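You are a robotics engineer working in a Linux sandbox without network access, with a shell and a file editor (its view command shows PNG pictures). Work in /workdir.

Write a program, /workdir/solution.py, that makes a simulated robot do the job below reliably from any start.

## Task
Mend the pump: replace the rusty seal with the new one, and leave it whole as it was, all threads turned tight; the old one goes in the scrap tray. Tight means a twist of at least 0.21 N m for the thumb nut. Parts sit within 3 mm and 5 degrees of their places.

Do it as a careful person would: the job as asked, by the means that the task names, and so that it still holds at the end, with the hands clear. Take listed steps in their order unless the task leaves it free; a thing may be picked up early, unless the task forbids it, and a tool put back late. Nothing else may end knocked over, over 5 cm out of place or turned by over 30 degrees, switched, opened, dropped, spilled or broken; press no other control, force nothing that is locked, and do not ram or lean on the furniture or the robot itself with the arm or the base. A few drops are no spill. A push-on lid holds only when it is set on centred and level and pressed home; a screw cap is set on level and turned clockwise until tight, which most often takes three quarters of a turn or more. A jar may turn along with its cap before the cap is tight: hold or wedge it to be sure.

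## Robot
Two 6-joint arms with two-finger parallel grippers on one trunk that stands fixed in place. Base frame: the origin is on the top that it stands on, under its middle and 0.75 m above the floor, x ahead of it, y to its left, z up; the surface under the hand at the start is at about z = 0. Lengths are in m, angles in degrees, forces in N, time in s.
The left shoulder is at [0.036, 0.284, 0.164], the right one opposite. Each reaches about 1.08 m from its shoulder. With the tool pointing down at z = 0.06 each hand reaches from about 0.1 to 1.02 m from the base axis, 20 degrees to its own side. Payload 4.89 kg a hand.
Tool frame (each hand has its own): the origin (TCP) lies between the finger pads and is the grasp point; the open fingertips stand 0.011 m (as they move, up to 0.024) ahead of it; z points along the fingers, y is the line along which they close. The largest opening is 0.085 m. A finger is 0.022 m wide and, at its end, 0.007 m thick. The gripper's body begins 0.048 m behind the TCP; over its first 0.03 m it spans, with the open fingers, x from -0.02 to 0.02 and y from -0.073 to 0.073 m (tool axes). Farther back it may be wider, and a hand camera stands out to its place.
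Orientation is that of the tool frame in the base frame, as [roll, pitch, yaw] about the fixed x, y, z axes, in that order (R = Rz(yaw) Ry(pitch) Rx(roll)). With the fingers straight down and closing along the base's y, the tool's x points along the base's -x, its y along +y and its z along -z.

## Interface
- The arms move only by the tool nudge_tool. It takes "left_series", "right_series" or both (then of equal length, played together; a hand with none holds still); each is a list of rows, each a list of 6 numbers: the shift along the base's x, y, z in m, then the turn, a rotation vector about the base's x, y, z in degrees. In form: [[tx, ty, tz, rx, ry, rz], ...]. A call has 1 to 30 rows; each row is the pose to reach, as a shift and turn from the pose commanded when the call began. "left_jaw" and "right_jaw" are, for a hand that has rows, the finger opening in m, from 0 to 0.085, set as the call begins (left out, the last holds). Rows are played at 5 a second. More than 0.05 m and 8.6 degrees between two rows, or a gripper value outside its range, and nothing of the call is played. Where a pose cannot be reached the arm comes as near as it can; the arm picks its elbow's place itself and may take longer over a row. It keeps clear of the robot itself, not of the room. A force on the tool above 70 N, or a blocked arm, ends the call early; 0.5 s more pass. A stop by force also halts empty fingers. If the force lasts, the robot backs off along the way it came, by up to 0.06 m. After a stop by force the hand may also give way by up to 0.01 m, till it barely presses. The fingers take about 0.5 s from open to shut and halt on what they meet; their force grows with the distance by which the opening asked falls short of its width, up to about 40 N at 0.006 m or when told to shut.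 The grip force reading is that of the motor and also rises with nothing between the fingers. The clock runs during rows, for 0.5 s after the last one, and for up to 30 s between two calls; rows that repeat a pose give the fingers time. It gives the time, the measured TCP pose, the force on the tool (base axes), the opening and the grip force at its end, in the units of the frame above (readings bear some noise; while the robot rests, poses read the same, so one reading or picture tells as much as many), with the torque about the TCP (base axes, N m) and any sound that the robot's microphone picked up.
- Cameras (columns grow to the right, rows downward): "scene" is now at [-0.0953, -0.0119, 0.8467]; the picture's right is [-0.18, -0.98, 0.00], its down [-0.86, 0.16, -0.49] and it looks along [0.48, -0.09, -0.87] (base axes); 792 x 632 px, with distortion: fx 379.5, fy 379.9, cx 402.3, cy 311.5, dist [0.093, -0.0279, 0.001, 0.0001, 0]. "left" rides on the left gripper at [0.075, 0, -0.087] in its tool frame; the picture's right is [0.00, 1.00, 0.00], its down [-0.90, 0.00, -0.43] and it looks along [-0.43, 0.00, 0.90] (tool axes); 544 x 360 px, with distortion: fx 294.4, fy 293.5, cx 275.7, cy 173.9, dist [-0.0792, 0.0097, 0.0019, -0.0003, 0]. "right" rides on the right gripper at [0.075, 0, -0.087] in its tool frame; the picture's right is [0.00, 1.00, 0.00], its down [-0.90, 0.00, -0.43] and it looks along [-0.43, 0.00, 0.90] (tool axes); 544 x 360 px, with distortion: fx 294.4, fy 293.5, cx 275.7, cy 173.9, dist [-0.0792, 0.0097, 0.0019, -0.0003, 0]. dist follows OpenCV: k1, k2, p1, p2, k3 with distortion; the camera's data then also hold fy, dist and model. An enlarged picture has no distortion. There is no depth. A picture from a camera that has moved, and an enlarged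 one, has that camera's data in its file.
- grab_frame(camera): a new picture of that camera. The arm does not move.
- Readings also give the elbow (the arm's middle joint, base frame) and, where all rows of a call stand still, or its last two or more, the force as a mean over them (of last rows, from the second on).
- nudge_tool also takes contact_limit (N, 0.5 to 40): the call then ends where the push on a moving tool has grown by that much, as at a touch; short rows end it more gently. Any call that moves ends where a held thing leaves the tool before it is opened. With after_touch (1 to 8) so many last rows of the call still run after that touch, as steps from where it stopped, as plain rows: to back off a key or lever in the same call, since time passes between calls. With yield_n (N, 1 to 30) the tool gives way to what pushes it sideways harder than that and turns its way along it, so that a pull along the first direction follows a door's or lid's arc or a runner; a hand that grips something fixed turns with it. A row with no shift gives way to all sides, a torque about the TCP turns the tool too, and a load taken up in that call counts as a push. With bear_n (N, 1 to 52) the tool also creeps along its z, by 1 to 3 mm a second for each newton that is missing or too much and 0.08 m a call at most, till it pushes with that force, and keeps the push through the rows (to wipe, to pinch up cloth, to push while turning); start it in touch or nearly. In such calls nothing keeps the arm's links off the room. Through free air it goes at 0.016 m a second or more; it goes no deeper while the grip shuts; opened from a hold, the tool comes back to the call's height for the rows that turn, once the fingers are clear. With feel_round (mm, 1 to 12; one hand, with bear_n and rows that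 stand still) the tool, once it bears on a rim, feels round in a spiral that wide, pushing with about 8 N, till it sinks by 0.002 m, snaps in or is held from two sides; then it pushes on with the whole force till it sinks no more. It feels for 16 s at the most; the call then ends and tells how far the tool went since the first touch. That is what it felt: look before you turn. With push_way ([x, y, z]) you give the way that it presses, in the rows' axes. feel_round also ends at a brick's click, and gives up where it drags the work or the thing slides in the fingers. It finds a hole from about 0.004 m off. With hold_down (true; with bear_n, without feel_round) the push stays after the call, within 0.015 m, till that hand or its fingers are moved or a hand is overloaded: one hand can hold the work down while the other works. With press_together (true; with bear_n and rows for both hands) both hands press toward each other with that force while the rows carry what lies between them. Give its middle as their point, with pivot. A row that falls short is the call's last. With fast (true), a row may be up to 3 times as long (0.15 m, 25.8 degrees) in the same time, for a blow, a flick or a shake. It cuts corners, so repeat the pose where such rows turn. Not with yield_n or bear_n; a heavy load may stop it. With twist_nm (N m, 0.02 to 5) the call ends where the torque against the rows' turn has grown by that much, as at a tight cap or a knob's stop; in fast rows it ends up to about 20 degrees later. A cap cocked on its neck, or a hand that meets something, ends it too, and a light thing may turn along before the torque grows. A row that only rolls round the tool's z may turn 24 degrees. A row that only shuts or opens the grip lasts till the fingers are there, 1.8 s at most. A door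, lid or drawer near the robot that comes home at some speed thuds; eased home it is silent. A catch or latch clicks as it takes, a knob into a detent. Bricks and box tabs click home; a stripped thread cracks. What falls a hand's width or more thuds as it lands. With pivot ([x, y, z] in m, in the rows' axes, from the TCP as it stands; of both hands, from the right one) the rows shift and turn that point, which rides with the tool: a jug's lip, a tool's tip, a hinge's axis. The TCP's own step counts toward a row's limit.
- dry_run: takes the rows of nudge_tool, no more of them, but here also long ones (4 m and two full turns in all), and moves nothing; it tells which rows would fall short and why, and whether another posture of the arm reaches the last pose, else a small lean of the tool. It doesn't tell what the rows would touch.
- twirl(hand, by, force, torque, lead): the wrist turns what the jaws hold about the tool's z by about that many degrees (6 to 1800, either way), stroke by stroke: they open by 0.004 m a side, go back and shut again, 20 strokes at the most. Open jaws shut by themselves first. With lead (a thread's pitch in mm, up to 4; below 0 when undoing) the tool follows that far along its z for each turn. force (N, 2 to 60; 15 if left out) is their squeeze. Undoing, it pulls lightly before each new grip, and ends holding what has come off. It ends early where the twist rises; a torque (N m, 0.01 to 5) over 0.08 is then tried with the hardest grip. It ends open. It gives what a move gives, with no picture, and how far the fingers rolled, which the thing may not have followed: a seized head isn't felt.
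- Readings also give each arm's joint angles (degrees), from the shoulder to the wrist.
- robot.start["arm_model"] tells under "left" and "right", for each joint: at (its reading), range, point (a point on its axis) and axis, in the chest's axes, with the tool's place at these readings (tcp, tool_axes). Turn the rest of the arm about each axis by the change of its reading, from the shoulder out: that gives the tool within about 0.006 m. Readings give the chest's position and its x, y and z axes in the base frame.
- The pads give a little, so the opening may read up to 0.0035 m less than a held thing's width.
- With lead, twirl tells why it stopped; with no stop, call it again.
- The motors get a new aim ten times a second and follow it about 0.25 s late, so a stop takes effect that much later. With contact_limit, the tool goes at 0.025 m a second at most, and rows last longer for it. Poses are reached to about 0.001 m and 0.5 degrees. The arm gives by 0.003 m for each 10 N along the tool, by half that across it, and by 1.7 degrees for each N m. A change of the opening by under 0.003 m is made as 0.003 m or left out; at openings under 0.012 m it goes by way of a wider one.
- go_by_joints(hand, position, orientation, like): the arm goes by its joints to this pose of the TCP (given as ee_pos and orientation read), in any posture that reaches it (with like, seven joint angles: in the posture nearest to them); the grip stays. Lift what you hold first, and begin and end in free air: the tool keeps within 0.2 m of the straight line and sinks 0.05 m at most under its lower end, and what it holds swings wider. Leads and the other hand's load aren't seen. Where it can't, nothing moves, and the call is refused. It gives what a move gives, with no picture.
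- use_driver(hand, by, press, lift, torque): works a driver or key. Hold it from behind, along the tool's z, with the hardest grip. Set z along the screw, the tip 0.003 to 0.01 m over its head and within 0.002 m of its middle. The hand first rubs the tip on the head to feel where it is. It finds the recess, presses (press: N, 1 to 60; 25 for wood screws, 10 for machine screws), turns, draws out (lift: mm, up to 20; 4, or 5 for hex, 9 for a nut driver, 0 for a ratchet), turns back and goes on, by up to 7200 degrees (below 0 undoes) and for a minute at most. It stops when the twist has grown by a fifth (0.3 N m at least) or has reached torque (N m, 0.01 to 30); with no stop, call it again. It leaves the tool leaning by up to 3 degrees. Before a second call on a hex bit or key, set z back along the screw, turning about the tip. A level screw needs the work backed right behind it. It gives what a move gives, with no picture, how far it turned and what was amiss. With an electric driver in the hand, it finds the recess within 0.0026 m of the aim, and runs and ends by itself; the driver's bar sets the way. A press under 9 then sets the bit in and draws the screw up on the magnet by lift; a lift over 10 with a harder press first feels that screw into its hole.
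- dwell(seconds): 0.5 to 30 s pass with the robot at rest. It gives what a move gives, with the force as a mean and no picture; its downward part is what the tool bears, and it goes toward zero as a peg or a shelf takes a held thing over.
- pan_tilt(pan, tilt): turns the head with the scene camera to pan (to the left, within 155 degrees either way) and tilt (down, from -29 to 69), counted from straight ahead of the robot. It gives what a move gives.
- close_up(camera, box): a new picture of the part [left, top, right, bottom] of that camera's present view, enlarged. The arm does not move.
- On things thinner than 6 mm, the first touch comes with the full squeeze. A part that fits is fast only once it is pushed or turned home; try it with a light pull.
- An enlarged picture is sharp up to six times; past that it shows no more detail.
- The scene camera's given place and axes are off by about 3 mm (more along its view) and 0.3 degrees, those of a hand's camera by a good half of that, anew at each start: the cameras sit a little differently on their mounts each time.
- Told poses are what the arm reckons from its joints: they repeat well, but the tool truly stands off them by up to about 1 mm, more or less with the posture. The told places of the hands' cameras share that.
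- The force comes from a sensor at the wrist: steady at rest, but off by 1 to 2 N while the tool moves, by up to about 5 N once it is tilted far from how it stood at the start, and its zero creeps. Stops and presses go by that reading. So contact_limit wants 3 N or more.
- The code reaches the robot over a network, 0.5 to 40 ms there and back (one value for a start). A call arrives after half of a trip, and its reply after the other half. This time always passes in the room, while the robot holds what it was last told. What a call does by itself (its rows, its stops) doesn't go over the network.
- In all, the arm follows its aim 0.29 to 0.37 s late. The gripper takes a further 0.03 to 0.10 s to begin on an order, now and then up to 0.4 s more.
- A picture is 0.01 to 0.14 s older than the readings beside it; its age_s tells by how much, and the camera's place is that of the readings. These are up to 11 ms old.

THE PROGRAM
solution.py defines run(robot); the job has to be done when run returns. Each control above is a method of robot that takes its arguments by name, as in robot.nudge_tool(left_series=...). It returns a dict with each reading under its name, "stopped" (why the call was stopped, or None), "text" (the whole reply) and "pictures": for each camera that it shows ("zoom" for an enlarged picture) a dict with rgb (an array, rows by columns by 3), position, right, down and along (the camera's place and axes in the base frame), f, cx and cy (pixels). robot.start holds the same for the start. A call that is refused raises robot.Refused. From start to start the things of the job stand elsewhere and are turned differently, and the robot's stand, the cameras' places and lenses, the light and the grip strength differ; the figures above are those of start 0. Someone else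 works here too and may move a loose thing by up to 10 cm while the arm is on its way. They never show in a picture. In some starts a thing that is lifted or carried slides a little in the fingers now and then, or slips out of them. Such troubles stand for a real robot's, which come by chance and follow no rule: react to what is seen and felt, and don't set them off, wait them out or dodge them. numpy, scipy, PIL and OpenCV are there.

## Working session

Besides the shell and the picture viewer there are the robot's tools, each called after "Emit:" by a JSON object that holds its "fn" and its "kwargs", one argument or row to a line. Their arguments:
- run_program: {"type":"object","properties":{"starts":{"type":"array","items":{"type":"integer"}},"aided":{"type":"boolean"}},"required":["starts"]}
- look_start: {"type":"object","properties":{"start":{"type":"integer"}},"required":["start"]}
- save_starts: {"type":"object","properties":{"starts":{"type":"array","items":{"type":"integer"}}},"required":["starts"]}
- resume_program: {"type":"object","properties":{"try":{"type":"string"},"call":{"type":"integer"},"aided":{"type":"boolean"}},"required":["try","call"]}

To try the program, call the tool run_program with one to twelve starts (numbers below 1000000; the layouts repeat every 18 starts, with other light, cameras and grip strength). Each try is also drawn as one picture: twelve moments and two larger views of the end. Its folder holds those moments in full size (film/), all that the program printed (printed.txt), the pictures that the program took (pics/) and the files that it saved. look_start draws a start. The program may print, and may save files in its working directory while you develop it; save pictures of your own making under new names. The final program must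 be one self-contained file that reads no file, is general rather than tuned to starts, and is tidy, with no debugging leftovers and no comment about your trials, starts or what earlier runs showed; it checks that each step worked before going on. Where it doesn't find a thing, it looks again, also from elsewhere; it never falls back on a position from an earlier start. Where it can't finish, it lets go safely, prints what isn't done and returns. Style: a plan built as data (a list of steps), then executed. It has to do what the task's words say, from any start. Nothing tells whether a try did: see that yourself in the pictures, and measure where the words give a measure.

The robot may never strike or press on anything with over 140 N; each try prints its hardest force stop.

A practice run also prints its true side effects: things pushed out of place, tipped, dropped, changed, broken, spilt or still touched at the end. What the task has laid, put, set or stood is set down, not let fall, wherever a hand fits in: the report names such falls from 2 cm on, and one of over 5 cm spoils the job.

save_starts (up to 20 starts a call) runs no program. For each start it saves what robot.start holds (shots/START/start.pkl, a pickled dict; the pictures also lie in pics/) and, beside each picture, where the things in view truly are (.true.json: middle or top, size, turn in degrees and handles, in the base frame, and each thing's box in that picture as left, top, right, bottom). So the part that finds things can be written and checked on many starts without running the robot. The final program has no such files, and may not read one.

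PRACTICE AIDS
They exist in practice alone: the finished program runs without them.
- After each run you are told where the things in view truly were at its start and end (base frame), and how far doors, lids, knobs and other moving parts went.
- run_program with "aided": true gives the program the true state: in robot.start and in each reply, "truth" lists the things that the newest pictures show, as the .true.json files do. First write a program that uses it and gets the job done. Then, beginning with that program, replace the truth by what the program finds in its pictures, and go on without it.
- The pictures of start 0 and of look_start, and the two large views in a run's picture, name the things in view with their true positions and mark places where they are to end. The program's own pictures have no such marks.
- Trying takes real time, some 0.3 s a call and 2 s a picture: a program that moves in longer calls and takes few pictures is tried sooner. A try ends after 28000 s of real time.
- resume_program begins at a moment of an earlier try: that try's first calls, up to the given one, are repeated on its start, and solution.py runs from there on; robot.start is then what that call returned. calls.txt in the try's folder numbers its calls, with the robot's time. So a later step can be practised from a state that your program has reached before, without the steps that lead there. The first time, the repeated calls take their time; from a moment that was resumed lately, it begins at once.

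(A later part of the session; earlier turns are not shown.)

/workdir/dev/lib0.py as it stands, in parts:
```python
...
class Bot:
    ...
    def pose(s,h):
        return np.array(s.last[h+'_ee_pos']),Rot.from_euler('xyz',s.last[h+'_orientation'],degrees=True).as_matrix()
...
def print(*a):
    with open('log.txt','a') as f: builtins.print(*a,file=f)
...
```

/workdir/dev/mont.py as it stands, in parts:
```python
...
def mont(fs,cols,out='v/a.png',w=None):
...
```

```bash
cd /workdir; sed -n 1,95p runs/009_start18/log.txt | cut -c1-230; grep -c . runs/009*/log.txt; grep -n "STOP\|MOVED\|LOST\|REFUSED\|sound" runs/009*/log.txt | grep -v "force on the tool changed" | cut -c1-420 | head -40
```

```text
  #1 t=5(9s) l nudge n=20 {} | p [0.1992, 0.9002, 0.4493] o [-180.0, 0.0, -150.7] F [-0.5, 0.0, -0.1] T [0.0, -0.07, 0.0] gap 0.0852 0.1 q6 -60.0
  #2 t=7(6s) r nudge n=11 {} | p [0.2495, -0.03, 0.4299] o [180.0, -0.1, -179.2] F [0.1, -0.6, 0.1] T [0.1, -0.01, 0.0] gap 0.0852 0.0 q6 45.3
  #3 picture 1 grab_frame {'camera': 'right'}
    seal [0.097, -0.118, 0.006] -12.0 0 err [-0.5 -0.  -0.1] [-0.    0.1  -0.23]
  #4 t=9(4s) r nudge n=5 {} | p [0.2496, -0.0301, 0.4299] o [-179.9, -0.2, 91.0] F [-0.8, -0.1, -0.2] T [0.02, -0.12, 0.01] gap 0.0852 0.2 q6 134.9
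  #5 picture 2 grab_frame {'camera': 'right'}
    seal [0.097, -0.118, 0.006] -12.0 0 err [-0.4 -0.1 -0.1] [ 0.2   0.1  -0.03]
  #6 t=11(5s) r nudge n=9 {} | p [0.2496, -0.03, 0.4296] o [180.0, -0.1, -89.0] F [-0.4, -0.2, 0.4] T [0.05, -0.08, 0.01] gap 0.0852 0.1 q6 -45.0
  #7 picture 3 grab_frame {'camera': 'right'}
    seal [0.097, -0.118, 0.006] -12.0 0 err [-0.4 -0.  -0.4] [-0.1  -0.   -0.03]
  #8 t=13(3s) r nudge n=5 {} | p [0.2497, -0.03, 0.4295] o [179.8, -0.1, 0.9] F [-0.4, -0.1, 0.3] T [0.04, -0.06, 0.01] gap 0.0852 0.1 q6 -134.8
  #9 picture 4 grab_frame {'camera': 'right'}
    seal [0.097, -0.118, 0.006] -12.0 0 err [-0.3 -0.  -0.5] [-0.2  -0.1  -0.13]
  #10 t=15(4s) r nudge n=7 {} | p [0.144, 0.0997, 0.2488] o [179.8, 0.0, 21.1] F [0.1, -0.1, 1.0] T [0.03, -0.01, 0.0] gap 0.0852 0.0 q6 -135.0
  #11 t=16(2s) r nudge n=2 {} | p [0.1452, 0.0999, 0.2499] o [179.9, 0.0, 36.0] F [-0.5, 0.0, 0.2] T [-0.01, -0.08, 0.0] gap 0.0852 0.1 q6 -150.0
  #12 picture 5 close_up {'camera': 'right', 'box': [90, 10, 460, 300]}
    seal [0.097, -0.118, 0.006] -12.0 0 err [ 0.2 -0.1 -0.1] [-0.08 -0.06  0.02]
  #13 t=17(2s) r nudge n=1 {} | p [0.1452, 0.0999, 0.25] o [179.9, 0.0, 35.9] F [-0.6, 0.0, 0.1] T [0.0, -0.1, 0.0] gap 0.0852 0.0 q6 -149.9
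  #14 t=19(4s) r nudge n=7 {} | p [0.1452, 0.0998, 0.2497] o [-180.0, 0.1, -83.9] F [-0.6, -0.2, 0.4] T [0.04, -0.1, 0.02] gap 0.0852 0.0 q6 -30.1
  #15 picture 6 close_up {'camera': 'right', 'box': [90, 10, 460, 300]}
    seal [0.097, -0.118, 0.006] -12.0 0 err [ 0.2 -0.2 -0.3] [0.1  0.01 0.12]
  #16 t=20(2s) r nudge n=1 {} | p [0.1452, 0.0998, 0.2497] o [180.0, 0.1, -83.8] F [-0.5, -0.1, 0.5] T [0.01, -0.08, 0.01] gap 0.0852 0.1 q6 -30.3
  #17 t=22(4s) r nudge n=7 {} | p [0.1452, 0.0997, 0.2494] o [-180.0, 0.1, 155.8] F [0.0, 0.0, -0.3] T [0.02, -0.02, 0.01] gap 0.0852 0.0 q6 90.2
  #18 picture 7 close_up {'camera': 'right', 'box': [90, 10, 460, 300]}
    seal [0.097, -0.118, 0.006] -12.0 0 err [ 0.2 -0.3 -0.6] [-0.04 -0.09 -0.18]
  #19 t=23(2s) r nudge n=2 {} | p [0.1451, 0.0994, 0.3096] o [-180.0, 0.1, 155.9] F [-1.1, 0.2, -0.1] T [-0.01, -0.16, -0.03] gap 0.0852 0.0 q6 90.1
  #20 t=24(3s) r nudge n=4 {} | p [0.1451, 0.0995, 0.3095] o [-180.0, 0.1, 96.0] F [0.0, -0.1, -0.2] T [0.05, 0.0, -0.02] gap 0.0852 0.0 q6 149.9
  #21 picture 8 close_up {'camera': 'right', 'box': [130, 20, 420, 240]}
    seal [0.097, -0.118, 0.006] -12.0 0 err [ 0.1 -0.5 -0.5] [-0.1  -0.01  0.02]
  #22 t=25(2s) r nudge n=1 {} | p [0.1451, 0.0995, 0.3095] o [-180.0, 0.1, 96.1] F [-0.6, 0.0, -0.3] T [0.03, -0.09, -0.02] gap 0.0852 0.1 q6 149.8
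  #23 t=27(4s) r nudge n=7 {} | p [0.1451, 0.0993, 0.3093] o [-180.0, 0.2, -143.9] F [-0.5, 0.2, 0.8] T [-0.01, -0.07, -0.02] gap 0.0852 0.1 q6 29.9
  #24 picture 9 close_up {'camera': 'right', 'box': [130, 20, 420, 240]}
    seal [0.097, -0.118, 0.006] -12.0 0 err [ 0.1 -0.7 -0.7] [ 0.12 -0.16  0.12]
  #25 t=28(2s) r nudge n=1 {} | p [0.1451, 0.0993, 0.3093] o [-180.0, 0.2, -144.0] F [-0.6, -0.1, 0.6] T [0.03, -0.07, -0.02] gap 0.0852 0.1 q6 30.0
  #26 t=30(4s) r nudge n=7 {} | p [0.1454, 0.0998, 0.3099] o [179.9, 0.2, -23.9] F [-0.9, 0.1, 0.2] T [0.0, -0.15, 0.01] gap 0.0852 0.1 q6 -90.3
  #27 picture 10 close_up {'camera': 'right', 'box': [130, 20, 420, 240]}
    seal [0.097, -0.118, 0.006] -12.0 0 err [ 0.4 -0.2 -0.1] [-0.01  0.22  0.12]
dict_keys(['stopped', 'text', 'right hand would fall short', 'truth', 'pictures']) right hand would fall short: row 2, 3 (row 2: the arm would meet the robot's body; short by 0.07 m and 0.0 degrees; no clear posture reaches the la
every row is in reach None
  #30 t=34(9s) r nudge n=20 {'right_jaw': 0.05} | p [0.1451, 0.0996, 0.2499] o [-179.9, 0.0, 179.9] F [-0.9, 0.0, 0.7] T [0.02, -0.13, 0.01] gap 0.0504 0.1 q6 66.1
  #31 t=36(2s) r nudge n=3 {} | p [0.1451, 0.1, 0.2049] o [-179.9, 0.0, 180.0] F [-1.0, -0.1, 0.6] T [0.03, -0.14, 0.01] gap 0.0504 0.1 q6 66.0
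  #32 picture 11 close_up {'camera': 'right', 'box': [170, 130, 380, 320]}
    seal [0.097, -0.118, 0.006] -12.0 0 err [ 0.1  0.  -0.1] [-0.1  0.  -0. ]
  #33 t=37(14s) r nudge n=1 {'right_jaw': 0.0} | p [0.1451, 0.1, 0.2051] o [-180.0, 0.0, 180.0] F [-0.8, -0.8, 0.4] T [0.33, -0.11, 0.05] gap 0.0319 43.5 q6 65.9
  #34 t=38(12s) r nudge n=2 {} | p [0.1451, 0.1, 0.2052] o [-179.9, -0.1, 180.0] F [-0.7, 1.0, -6.3] T [-0.31, -0.06, 0.01] gap 0.0319 43.5 q6 66.0
  #35 t=39(11s) r nudge n=2 {} | p [0.1451, 0.1, 0.2052] o [-179.9, 0.0, 180.0] F [-0.1, 2.0, -18.1] T [-0.04, -0.14, -0.01] gap 0.0319 43.7 q6 66.0
  #36 t=40(11s) r nudge n=2 {} | p [0.1451, 0.1, 0.2052] o [-179.9, -0.1, 180.0] F [0.2, 2.4, -26.0] T [0.14, -0.14, 0.02] gap 0.0319 43.4 q6 66.0
  #37 t=41(9s) r nudge n=2 {} | p [0.1451, 0.1002, 0.2064] o [-179.9, -0.1, 180.0] F [0.6, 3.4, -29.5] T [0.12, -0.14, 0.01] gap 0.0319 43.6 q6 66.0
  #38 picture 12 close_up {'camera': 'right', 'box': [170, 130, 380, 320]}
    seal [0.097, -0.118, 0.006] -12.0 0 err [  0.1   0.2 -10.6] [-0.1  0.1  0. ]
  #39 t=43(20s) r nudge n=5 {} | p [0.1451, 0.1002, 0.2064] o [-180.0, 0.0, 180.0] F [-1.8, -3.8, 0.3] T [0.4, -0.09, 0.04] gap 0.0319 44.0 q6 66.0
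  #40 t=44(10s) r nudge n=1 {'right_jaw': 0.05} | p [0.1451, 0.1003, 0.2065] o [-180.0, 0.0, 180.0] F [-0.4, -0.1, 0.3] T [0.03, -0.07, 0.0] gap 0.0504 0.1 q6 66.0
  #41 t=45(3s) r nudge n=3 {} | p [0.1449, 0.0997, 0.2997] o [-180.0, 0.0, 180.0] F [-0.4, 0.4, 0.2] T [-0.05, -0.07, -0.03] gap 0.0504 0.0 q6 66.0
  #42 t=48(5s) r nudge n=9 {} | p [0.1548, -0.2297, 0.2994] o [179.8, 0.0, -180.0] F [-0.5, 0.5, 0.1] T [-0.09, -0.06, 0.0] gap 0.0504 0.1 q6 24.2
  #43 t=50(4s) r nudge n=5 {} | p [0.1547, -0.2307, 0.16] o [-179.9, 0.0, 180.0] F [-0.2, -0.1, 1.1] T [0.02, -0.02, 0.0] gap 0.0504 0.0 q6 24.3
  #44 picture 13 grab_frame {'camera': 'right'}
    seal [0.097, -0.118, 0.006] -12.0 0 err [-0.3 -0.7  0. ] [-0.1  0.  -0. ]
  #45 t=51(3s) r nudge n=4 {} | p [0.1547, -0.2301, 0.2998] o [-180.0, 0.2, 180.0] F [-0.3, 0.3, -0.2] T [-0.04, -0.04, -0.01] gap 0.0504 0.1 q6 24.4
grasp 0.01557352899060131 160.0 0
  #46 t=53(4s) r nudge n=7 {'right_jaw': 0.045} | p [0.0967, -0.1175, 0.2998] o [180.0, 0.1, 159.8] F [-0.6, -0.6, 0.5] T [0.09, -0.11, 0.0] gap 0.0456 0.2 q6 77.3
  #47 t=55(4s) r nudge n=5 {} | p [0.0968, -0.1179, 0.1754] o [179.9, 0.0, 159.9] F [-1.2, 0.5, 0.8] T [-0.06, -0.17, 0.0] gap 0.0456 0.0 q6 77.1
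  #48 picture 14 grab_frame {'camera': 'right'}
    seal [0.097, -0.118, 0.006] -12.0 0 err [-0.2  0.1 -0.6] [ 0.09 -0.03 -0.1 ]
  #49 t=56(4s) r nudge n=4 {} | p [0.0967, -0.1179, 0.0759] o [179.9, 0.0, 159.9] F [-0.7, -0.4, 1.2] T [0.06, -0.11, 0.02] gap 0.0456 0.1 q6 77.1
  #50 picture 15 close_up {'camera': 'right', 'box': [170, 40, 380, 240]}
    seal [0.097, -0.118, 0.006] -12.0 0 err [-0.3  0.1 -0.1] [ 0.09 -0.03 -0.1 ]
  #51 t=57(2s) r nudge n=3 {} | p [0.0963, -0.1183, 0.026] o [179.9, 0.0, 159.9] F [-0.8, -0.1, 1.2] T [0.03, -0.13, 0.01] gap 0.0456 0.1 q6 77.1
  #52 picture 16 close_up {'camera': 'right', 'box': [190, 160, 360, 300]}
    seal [0.097, -0.118, 0.006] -12.0 0 err [-0.7 -0.3  0. ] [ 0.09 -0.03 -0.1 ]
  #53 t=58(3s) r nudge n=1 {'right_jaw': 0.0} | p [0.0972, -0.1188, 0.0266] o [179.9, 0.0, 159.9] F [-0.7, 0.1, 0.4] T [-0.03, -0.11, 0.01] gap 0.0256 43.3 q6 76.9
  #54 picture 17 close_up {'camera': 'right', 'box': [190, 160, 360, 300]}
    seal [0.097, -0.119, 0.006] -12.0 0 err [ 0.2 -0.8  0.6] [ 0.09 -0.03 -0.1 ]
  #55 t=60(8s) r nudge n=7 {} | p [0.0969, -0.1184, 0.3006] o [179.9, 0.0, 159.9] F [-0.3, 0.1, 0.1] T [-0.02, -0.05, -0.01] gap 0.0256 43.7 q6 77.0
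  #56 picture 18 close_up {'camera': 'right', 'box': [190, 160, 360, 300]}
    seal [0.097, -0.118, 0.28] -12.0 0 err [-0.1 -0.4  0.6] [ 0.09 -0.03 -0.1 ]
  #57 t=62(7s) r nudge n=7 {} | p [0.1447, 0.1, 0.2793] o [179.8, 0.0, 179.7] F [-1.1, -0.3, -0.2] T [0.05, -0.18, 0.0] gap 0.0256 43.5 q6 66.3
  #58 picture 19 close_up {'camera': 'right', 'box': [190, 160, 360, 300]}
    seal [0.145, 0.1, 0.259] 8.0 0 err [-0.3  0.  -0.7] [ 0.2 -0.  -0.3]
  #59 t=64(7s) r nudge n=8 {} | p [0.3957, -0.0505, 0.28] o [-179.8, -0.1, 179.8] F [-1.0, 0.3, -0.1] T [-0.06, -0.16, 0.03] gap 0.0256 43.9 q6 32.5
  #60 t=67(9s) r nudge n=8 {} | p [0.395, -0.0503, 0.0374] o [-179.8, -0.1, 179.8] F [-0.4, 0.1, 1.1] T [-0.02, -0.07, 0.01] gap 0.0256 43.4 q6 32.5
  #61 picture 20 close_up {'camera': 'right', 'box': [190, 160, 360, 300]}
    seal [0.395, -0.05, 0.017] 8.0 0 err [ 0.  -0.3 -0.6] [-0.2  0.1 -0.2]
  #62 t=69(7s) r nudge n=10 {'contact_limit': 4} | p [0.3953, -0.0502, 0.0265] o [-179.8, -0.1, 179.8] F [-0.7, -0.4, 1.6] T [0.01, -0.09, 0.02] gap 0.0256 43.9 q6 32.5 STOP stopped in row 8 (right hand): the force on the tool cha
  #63 t=70(2s) r nudge n=1 {'right_jaw': 0.045} | p [0.3953, -0.0502, 0.0264] o [-179.8, -0.1, 179.8] F [-0.3, 0.1, 1.3] T [-0.01, -0.05, 0.01] gap 0.0456 0.0 q6 32.5
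  #64 t=71(3s) r nudge n=3 {} | p [0.3951, -0.0502, 0.0764] o [-179.8, -0.1, 179.8] F [-1.1, 0.2, 0.1] T [-0.04, -0.15, 0.01] gap 0.0456 0.1 q6 32.6
  #65 picture 21 close_up {'camera': 'right', 'box': [170, 40, 380, 240]}
    seal [0.395, -0.05, 0.006] 8.0 0 err [-0.2  0.  -0.1] [0. 0. 0.]
  #66 t=73(3s) r nudge n=6 {} | p [0.3949, -0.0498, 0.3002] o [-179.8, 0.0, 179.8] F [-0.5, -0.1, 0.2] T [0.01, -0.07, 0.0] gap 0.0456 0.1 q6 32.6
grasp 0.034875 180.0 0
  #67 t=74(2s) r nudge n=1 {'right_jaw': 0.045} | p [0.3949, -0.0498, 0.3001] o [179.8, 0.2, -179.7] F [-0.3, -0.4, 0.4] T [0.04, -0.04, 0.0] gap 0.0456 0.1 q6 32.0
  #68 t=75(3s) r nudge n=5 {} | p [0.3949, -0.0497, 0.1762] o [179.8, 0.2, -179.7] F [-1.5, -0.4, 0.8] T [0.07, -0.22, 0.02] gap 0.0456 0.0 q6 32.0
  #69 picture 22 grab_frame {'camera': 'right'}
    seal [0.395, -0.05, 0.006] 8.0 0 err [-0.1  0.3  0.2] [ 0.2 -0.2  0.3]
  #70 t=77(3s) r nudge n=4 {} | p [0.395, -0.0499, 0.0757] o [179.8, 0.2, -179.7] F [-0.9, 0.1, 0.5] T [-0.01, -0.13, 0.0] gap 0.0456 0.0 q6 32.0
  #71 picture 23 close_up {'camera': 'right', 'box': [170, 40, 380, 240]}
runs/009_start18/log.txt:178
runs/009_start19/log.txt:178
runs/009_start20/log.txt:177
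runs/009_start21/log.txt:177
runs/009_start22/log.txt:178
runs/009_start23/log.txt:188
runs/009_start25/log.txt:178
runs/009_start29/log.txt:177
runs/009_start30/log.txt:189
runs/009_start32/log.txt:188
runs/009_start33/log.txt:177
runs/009_start34/log.txt:178
runs/009_start23/log.txt:82:LOST
runs/009_start23/log.txt:115:LOST
runs/009_start23/log.txt:148:LOST
runs/009_start23/log.txt:181:LOST
runs/009_start25/log.txt:160:  #116 t=126(3s) r nudge n=1 {'right_jaw': 0.0} | p [0.4749, -0.1195, 0.0264] o [180.0, 0.4, 180.0] F [0.9, 0.0, 1.1] T [-0.03, 0.11, 0.01] gap 0.024 42.5 q6 20.8 STOP stopped in row 1 (right hand): the force on the tool passed its limit at 70 N (the readings are from after the
runs/009_start30/log.txt:73:  #55 t=60(5s) r nudge n=7 {} | p [0.0752, 0.1442, 0.2313] o [179.9, 0.1, 180.0] F [0.2, -0.1, 0.1] T [0.01, 0.04, -0.01] gap 0.0 33.1 q6 74.8 STOP stopped in row 6 (right hand): the held thing left the tool; the commanded pose is now the measured one ['heard: thud']
runs/009_start30/log.txt:83:LOST
runs/009_start30/log.txt:116:LOST
runs/009_start30/log.txt:149:LOST
runs/009_start30/log.txt:182:LOST
runs/009_start32/log.txt:82:LOST
runs/009_start32/log.txt:115:LOST
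runs/009_start32/log.txt:148:LOST
runs/009_start32/log.txt:181:LOST
```

```bash
cd /workdir; sed -n 58,82p runs/009_start23/log.txt | cut -c1-200; echo; sed -n 68,100p runs/009_start30/log.txt | cut -c1-200; echo; sed -n 154,166p runs/009_start25/log.txt | cut -c1-200; grep "dict_keys" runs/009_start18/log.txt; grep -h "#37" runs/009*/log.txt | cut -c1-120
```

```text
grasp 0.034875 180.0 0
  #45 t=53(5s) r nudge n=6 {'right_jaw': 0.045} | p [0.031, -0.2067, 0.2999] o [179.7, 0.0, 179.8] F [0.5, -0.1, -0.3] T [0.0, 0.05, 0.0] gap 0.0456 0.0 q6 59.3
  #46 t=55(3s) r nudge n=5 {} | p [0.0311, -0.2059, 0.1755] o [179.9, -0.2, 179.8] F [0.2, 0.3, -0.1] T [-0.05, 0.03, 0.02] gap 0.0451 0.1 q6 59.2
  #47 picture 14 grab_frame {'camera': 'right'}
    seal [0.031, -0.206, 0.006] -1.0 0 err [ 0.1  0.1 -0.5] [ 0.1  0.2 -0.2]
  #48 t=56(3s) r nudge n=4 {} | p [0.0307, -0.2066, 0.0759] o [179.9, -0.2, 179.8] F [0.3, 0.3, -0.1] T [-0.05, 0.05, 0.02] gap 0.0451 0.1 q6 59.2
  #49 picture 15 close_up {'camera': 'right', 'box': [170, 40, 380, 240]}
    seal [0.031, -0.206, 0.006] -1.0 0 err [-0.3 -0.6 -0.1] [ 0.1  0.2 -0.2]
  #50 t=57(2s) r nudge n=3 {} | p [0.031, -0.2066, 0.0629] o [179.9, -0.2, 179.8] F [0.2, 0.2, 0.3] T [-0.04, 0.03, 0.01] gap 0.0451 0.1 q6 59.2
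  #51 picture 16 close_up {'camera': 'right', 'box': [190, 160, 360, 300]}
    seal [0.031, -0.206, 0.006] -1.0 0 err [ 0.  -0.6 36.9] [ 0.1  0.2 -0.2]
  #52 t=59(4s) r nudge n=1 {'right_jaw': 0.0} | p [0.031, -0.2066, 0.0629] o [179.8, -0.2, 179.8] F [-0.1, 0.6, 0.1] T [-0.09, -0.01, 0.0] gap 0.0 34.5 q6 59.2
  #53 picture 17 close_up {'camera': 'right', 'box': [190, 160, 360, 300]}
    seal [0.031, -0.206, 0.006] -1.0 0 err [ 0.  -0.6 36.9] [ 0.2  0.2 -0.2]
  #54 t=61(5s) r nudge n=7 {} | p [0.0305, -0.2064, 0.3357] o [179.8, -0.1, 179.8] F [0.1, 0.3, -0.7] T [-0.07, 0.0, 0.0] gap 0.0 35.0 q6 59.3
  #55 picture 18 close_up {'camera': 'right', 'box': [190, 160, 360, 300]}
    seal [0.031, -0.206, 0.006] -1.0 0 err [-0.5 -0.4 35.7] [ 0.2  0.1 -0.2]
  #56 t=64(6s) r nudge n=10 {} | p [0.195, 0.1003, 0.3163] o [179.9, -0.2, -179.7] F [0.3, -0.5, -0.1] T [0.06, 0.03, 0.01] gap 0.0 35.5 q6 60.6
  #57 picture 19 close_up {'camera': 'right', 'box': [190, 160, 360, 300]}
    seal [0.031, -0.206, 0.006] -1.0 0 err [ 0.   0.3 36.3] [0.1 0.2 0.3]
  #58 t=66(5s) r nudge n=8 {} | p [0.4446, -0.0504, 0.3169] o [179.8, -0.3, 179.8] F [-0.2, 0.4, -0.1] T [-0.08, -0.06, 0.01] gap 0.0 34.4 q6 29.3
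  #59 t=69(7s) r nudge n=8 {} | p [0.4445, -0.0505, 0.0743] o [179.9, -0.2, 179.8] F [0.1, -0.2, -0.1] T [0.04, 0.02, 0.01] gap 0.0 35.5 q6 29.4
  #60 picture 20 close_up {'camera': 'right', 'box': [190, 160, 360, 300]}
    seal [0.031, -0.206, 0.006] -1.0 0 err [-0.5 -0.5 36.3] [ 0.1  0.2 -0.2]
LOST

  #52 picture 16 close_up {'camera': 'right', 'box': [190, 160, 360, 300]}
    seal [0.075, 0.145, 0.006] 147.0 0 err [ 0.2 -0.4 -0.7] [-0.1 -0.1 -0. ]
  #53 t=58(3s) r nudge n=1 {'right_jaw': 0.0} | p [0.0752, 0.1445, 0.0257] o [-180.0, 0.1, 180.0] F [-0.5, -0.7, 1.6] T [-0.01, -0.03, 0.0] gap 0.0251 40.9 q6 74.8
  #54 picture 17 close_up {'camera': 'right', 'box': [190, 160, 360, 300]}
    seal [0.075, 0.145, 0.006] 147.0 0 err [ 0.2 -0.5 -0.3] [-0.  -0.1 -0. ]
  #55 t=60(5s) r nudge n=7 {} | p [0.0752, 0.1442, 0.2313] o [179.9, 0.1, 180.0] F [0.2, -0.1, 0.1] T [0.01, 0.04, -0.01] gap 0.0 33.1 q6 74.8 STOP stopped in row 6 (right hand): the held thing left t
  #56 picture 18 close_up {'camera': 'right', 'box': [190, 160, 360, 300]}
    seal [0.144, 0.25, 0.013] 54.0 86 err [0. 0. 0.] [0. 0. 0.]
  #57 t=62(5s) r nudge n=5 {} | p [0.195, 0.1, 0.2804] o [-180.0, 0.0, 180.0] F [-0.2, -0.1, 0.4] T [0.0, -0.04, -0.01] gap 0.0 32.8 q6 61.0
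  #58 picture 19 close_up {'camera': 'right', 'box': [190, 160, 360, 300]}
    seal [0.164, 0.276, 0.012] -127.0 90 err [0.  0.  0.4] [-0. -0. -0.]
  #59 t=64(5s) r nudge n=8 {} | p [0.445, -0.0504, 0.2799] o [-180.0, 0.0, 180.0] F [-0.4, 0.3, 0.3] T [-0.03, -0.03, 0.0] gap 0.0 32.8 q6 29.3
  #60 t=66(6s) r nudge n=8 {} | p [0.4448, -0.0497, 0.0375] o [-179.9, 0.0, 180.0] F [0.0, 0.1, 0.5] T [-0.02, 0.0, 0.0] gap 0.0 33.4 q6 29.4
  #61 picture 20 close_up {'camera': 'right', 'box': [190, 160, 360, 300]}
    seal [0.164, 0.276, 0.012] -127.0 90 err [-0.2  0.3 -0.5] [-0.1  0.  -0. ]
LOST
  #62 t=68(4s) r nudge n=7 {'right_jaw': 0.085} | p [0.4443, -0.05, 0.2997] o [179.9, 0.2, 180.0] F [-0.1, 0.3, 0.0] T [-0.03, -0.01, -0.03] gap 0.0853 0.1 q6 29.4
  #63 t=71(4s) r nudge n=7 {} | p [0.25, -0.0298, 0.4302] o [-179.8, 0.1, -179.2] F [0.2, 0.1, -0.2] T [-0.02, 0.04, 0.0] gap 0.0853 0.1 q6 45.3
  #64 picture 21 grab_frame {'camera': 'right'}
    seal [0.164, 0.276, 0.012] -127.0 90 err [0.  0.2 0.2] [-0.2  -0.1  -0.23]
  #65 t=73(5s) r nudge n=9 {} | p [0.2499, -0.0298, 0.4301] o [-179.9, 0.1, 1.1] F [0.2, 0.1, 0.2] T [0.0, 0.04, -0.01] gap 0.0853 0.1 q6 -135.1
  #66 picture 22 grab_frame {'camera': 'right'}
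    seal [0.164, 0.276, 0.012] -127.0 90 err [-0.1  0.2  0.1] [0.1  0.1  0.07]
grasp 0.016611417969627954 160.0 0
  #67 t=79(11s) r nudge n=24 {'right_jaw': 0.045} | p [0.1788, 0.2231, 0.3222] o [-179.8, -0.1, -164.1] F [0.0, -0.3, 0.3] T [0.05, 0.0, 0.01] gap 0.0451 0.1 q6 51.8
  #68 t=80(4s) r nudge n=5 {} | p [0.1637, 0.2761, 0.2998] o [-180.0, 0.0, 159.9] F [0.3, -0.4, 0.7] T [0.06, 0.04, 0.0] gap 0.0451 0.1 q6 90.7
  #69 t=82(3s) r nudge n=5 {} | p [0.1642, 0.276, 0.1762] o [-179.9, 0.0, 160.0] F [0.3, 0.3, 0.7] T [-0.05, 0.04, 0.03] gap 0.0451 0.0 q6 90.5
  #70 picture 23 grab_frame {'camera': 'right'}
    seal [0.164, 0.276, 0.012] -127.0 90 err [0.2 0.  0.2] [-0.09  0.03  0.  ]
  #71 t=83(2s) r nudge n=4 {} | p [0.1642, 0.276, 0.1764] o [-179.9, 0.0, 160.0] F [0.0, 0.2, 1.1] T [-0.03, -0.01, 0.02] gap 0.0451 0.1 q6 90.5
  #72 picture 24 close_up {'camera': 'right', 'box': [170, 40, 380, 240]}
    seal [0.164, 0.276, 0.012] -127.0 90 err [  0.2   0.  100.4] [-0.09  0.03 -0.  ]
  #73 t=84(2s) r nudge n=3 {} | p [0.1642, 0.276, 0.1764] o [-179.9, 0.0, 160.0] F [0.3, 0.1, 0.9] T [-0.02, 0.05, 0.03] gap 0.0451 0.0 q6 90.5

  #112 t=124(3s) r nudge n=4 {} | p [0.4742, -0.12, 0.0761] o [180.0, 0.4, 180.0] F [0.4, 1.0, 0.7] T [-0.16, 0.09, 0.0] gap 0.0452 0.0 q6 20.8
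  #113 picture 39 close_up {'camera': 'right', 'box': [170, 40, 380, 240]}
    seal [0.475, -0.12, 0.006] -23.0 0 err [-0.8  0.   0.1] [ 0.  -0.4 -0. ]
  #114 t=126(2s) r nudge n=3 {} | p [0.4749, -0.1196, 0.0261] o [180.0, 0.4, 180.0] F [1.0, 0.3, 0.4] T [-0.07, 0.15, 0.01] gap 0.0452 0.1 q6 20.8
  #115 picture 40 close_up {'camera': 'right', 'box': [190, 160, 360, 300]}
    seal [0.475, -0.12, 0.006] -23.0 0 err [-0.1  0.4  0.1] [ 0.  -0.4 -0. ]
  #116 t=126(3s) r nudge n=1 {'right_jaw': 0.0} | p [0.4749, -0.1195, 0.0264] o [180.0, 0.4, 180.0] F [0.9, 0.0, 1.1] T [-0.03, 0.11, 0.01] gap 0.024 42.5 q6 20.8 STOP stopped in row 1 (right hand): t
  #117 picture 41 close_up {'camera': 'right', 'box': [190, 160, 360, 300]}
    seal [0.475, -0.119, 0.006] -23.0 0 err [0. 0. 0.] [0. 0. 0.]
  #118 t=128(9s) r nudge n=7 {} | p [0.4742, -0.1206, 0.3] o [-180.0, 0.3, -180.0] F [0.2, 0.3, -0.4] T [-0.04, 0.06, -0.03] gap 0.024 42.9 q6 20.8
  #119 picture 42 close_up {'camera': 'right', 'box': [190, 160, 360, 300]}
    seal [0.474, -0.12, 0.28] -23.0 0 err [-0.8 -0.6  0. ] [-0.  -0.3  0. ]
  #120 t=131(11s) r nudge n=10 {} | p [0.1946, 0.0996, 0.28] o [180.0, -0.1, -180.0] F [0.3, 0.2, 0.4] T [0.0, 0.06, -0.01] gap 0.024 42.5 q6 61.1
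dict_keys(['stopped', 'text', 'right hand would fall short', 'truth', 'pictures']) right hand would fall short: row 2, 3 (row 2: the arm would meet the robot's body; short by 0.07 m and 0.0 degrees; no clear posture reaches the last pose from here)
  #37 t=41(9s) r nudge n=2 {} | p [0.1451, 0.1002, 0.2064] o [-179.9, -0.1, 180.0] F [0.6, 3.4, -29.5] T [0.12, -0.14, 0
  #37 t=43(12s) r nudge n=2 {} | p [0.1945, 0.0507, 0.2073] o [-179.9, -0.3, 179.9] F [0.1, 5.7, -23.3] T [0.17, 0.08, 0
  #37 t=40(15s) r nudge n=2 {} | p [0.1951, 0.1, 0.2072] o [-179.9, -0.2, -179.8] F [1.4, 3.8, -28.9] T [-0.02, -0.05, 0
  #37 t=41(12s) r nudge n=2 {} | p [0.195, 0.1499, 0.2093] o [-179.9, -0.1, -179.8] F [-0.5, 0.7, -24.1] T [-0.01, -0.11
  #37 t=43(10s) r nudge n=2 {} | p [0.1954, 0.0998, 0.2092] o [-179.9, 0.0, 179.9] F [0.5, 0.4, -24.6] T [0.07, 0.02, 0.
  #37 t=43(13s) r nudge n=2 {} | p [0.1944, 0.1, 0.2061] o [179.9, -0.2, -179.8] F [2.9, 7.8, -24.4] T [0.23, -0.02, 0.0
  #37 t=41(11s) r nudge n=2 {} | p [0.195, 0.0999, 0.2076] o [-179.9, -0.1, -179.8] F [2.1, 3.2, -27.9] T [0.02, 0.13, 0
  #37 t=43(13s) r nudge n=2 {} | p [0.1448, 0.0501, 0.2068] o [-179.9, 0.0, 179.8] F [1.3, 3.4, -28.0] T [0.14, -0.05, 0
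  #37 t=40(10s) r nudge n=2 {} | p [0.1951, 0.1, 0.2089] o [179.9, 0.0, 180.0] F [0.2, 1.7, -24.8] T [-0.04, 0.0, -0.02]
  #37 t=44(11s) r nudge n=2 {} | p [0.1446, -0.0004, 0.2073] o [-179.5, -0.2, -180.0] F [4.0, 3.9, -24.7] T [0.05, -0.07
  #37 t=41(11s) r nudge n=2 {} | p [0.1948, 0.1503, 0.2086] o [-179.9, 0.0, -179.9] F [-0.4, 0.5, -26.8] T [0.05, -0.07,
  #37 t=43(13s) r nudge n=2 {} | p [0.1948, 0.0501, 0.2091] o [-179.9, -0.1, -179.8] F [0.4, 0.6, -25.1] T [0.06, -0.03,
```

```bash
cd /workdir
cat > dev/replay.py <<'E'
import pickle,glob,cv2,numpy as np
def load(run):
    """list of (name,args,reply) with rgb restored"""
    out=[]
    with open(run+'/replies.pkl','rb') as f:
        while True:
            try: out.append(pickle.load(f))
            except EOFError: break
    fs=[f for f in sorted(glob.glob(run+'/pics/*.png'),key=lambda f:int(f.split('/')[-1].split('_')[0])) if not f.split('/')[-1].startswith('000_')]
    k=0
    for name,a,o in out:
        if name=='start':
            for c,p in o['pictures'].items(): p['file']=f'{run}/pics/000_{c}.png'
        elif o.get('pictures'):
            for c,p in o['pictures'].items():
                p['file']=fs[k] if k<len(fs) else None; k+=1
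    return out
def rgb(p):
    if 'rgb' not in p: p['rgb']=cv2.imread(p['file'])[:,:,::-1].copy()
    return p
def pictures(run):
    """list of (picture, reply)"""
    return [(rgb(list(o['pictures'].values())[0]),o) for n,a,o in load(run) if n in('grab_frame','close_up')]
def things(o):
    t=o.get('truth'); return (t['things'] if isinstance(t,dict) else t) or []
E
python3 - <<'E'
import sys,glob; sys.path.insert(0,'dev')
from replay import *; from mont import mont
L=load('runs/009_start23')
print(L[50][2]['text'].split('time:')[0], '|', L[50][2]['text'].split('chest axes')[-1][50:300], L[50][2].keys())
print(L[3][2].keys(), L[3][2]['text'][:200])
print([o['text'] for n,a,o in load('runs/009_start25') if o.get('stopped') and 'passed' in o['stopped']][0][:400])
ims=[]
for s in (18,20,21,29,32,34):
    P=pictures(f'runs/009_start{s}'); ims+=[p['file'] for p,o in P[:4]]
mont(ims,4,w=480)
P=pictures('runs/009_start25'); Q=pictures('runs/009_start30')
mont([P[i][0]['file'] for i in (38,39,40,41)]+[Q[i][0]['file'] for i in (15,16,17,22)],4,'v/b.png',w=480)
E
```

```text
 | 0]] dict_keys(['stopped', 'text', 'time', 'left_ee_pos', 'left_orientation', 'left_ft_force', 'left_ft_torque', 'left_finger_gap', 'left_finger_force', 'left_joint angles', 'left_elbow', 'right_ee_pos', 'right_orientation', 'right_ft_force', 'right_ft_torque', 'right_finger_gap', 'right_finger_force', 'right_joint angles', 'right_elbow', 'right hand out of reach, approached as far as the arm can', "right joints allow a turn about the tool's z of", 'chest position', 'chest axes', 'truth', 'pictures'])
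dict_keys(['stopped', 'text', 'taken', 'truth', 'pictures']) taken
time: 126.4
left_ee_pos: [0.2, 0.9005, 0.4503]
left_orientation: [179.9, 0.0, -150.5]
left_ft_force: [0.3, -0.3, -0.2]
left_mean force: [0.31, -0.5, -0.24]
left_ft_torque: [0.05, 0.02, 0.0]
left_finger_gap: 0.0852
left_finger_force: 0.1
left_joint angles: [-89.2, 0.5, 0.0, 74.3, 74.9, 90.1, -59.7]
left_elbow: [0.067, 0.4231, 0.5893]
right_ee_pos: [0.4749, -0.1195, 0.0264]
right_orientation: [180.0
```

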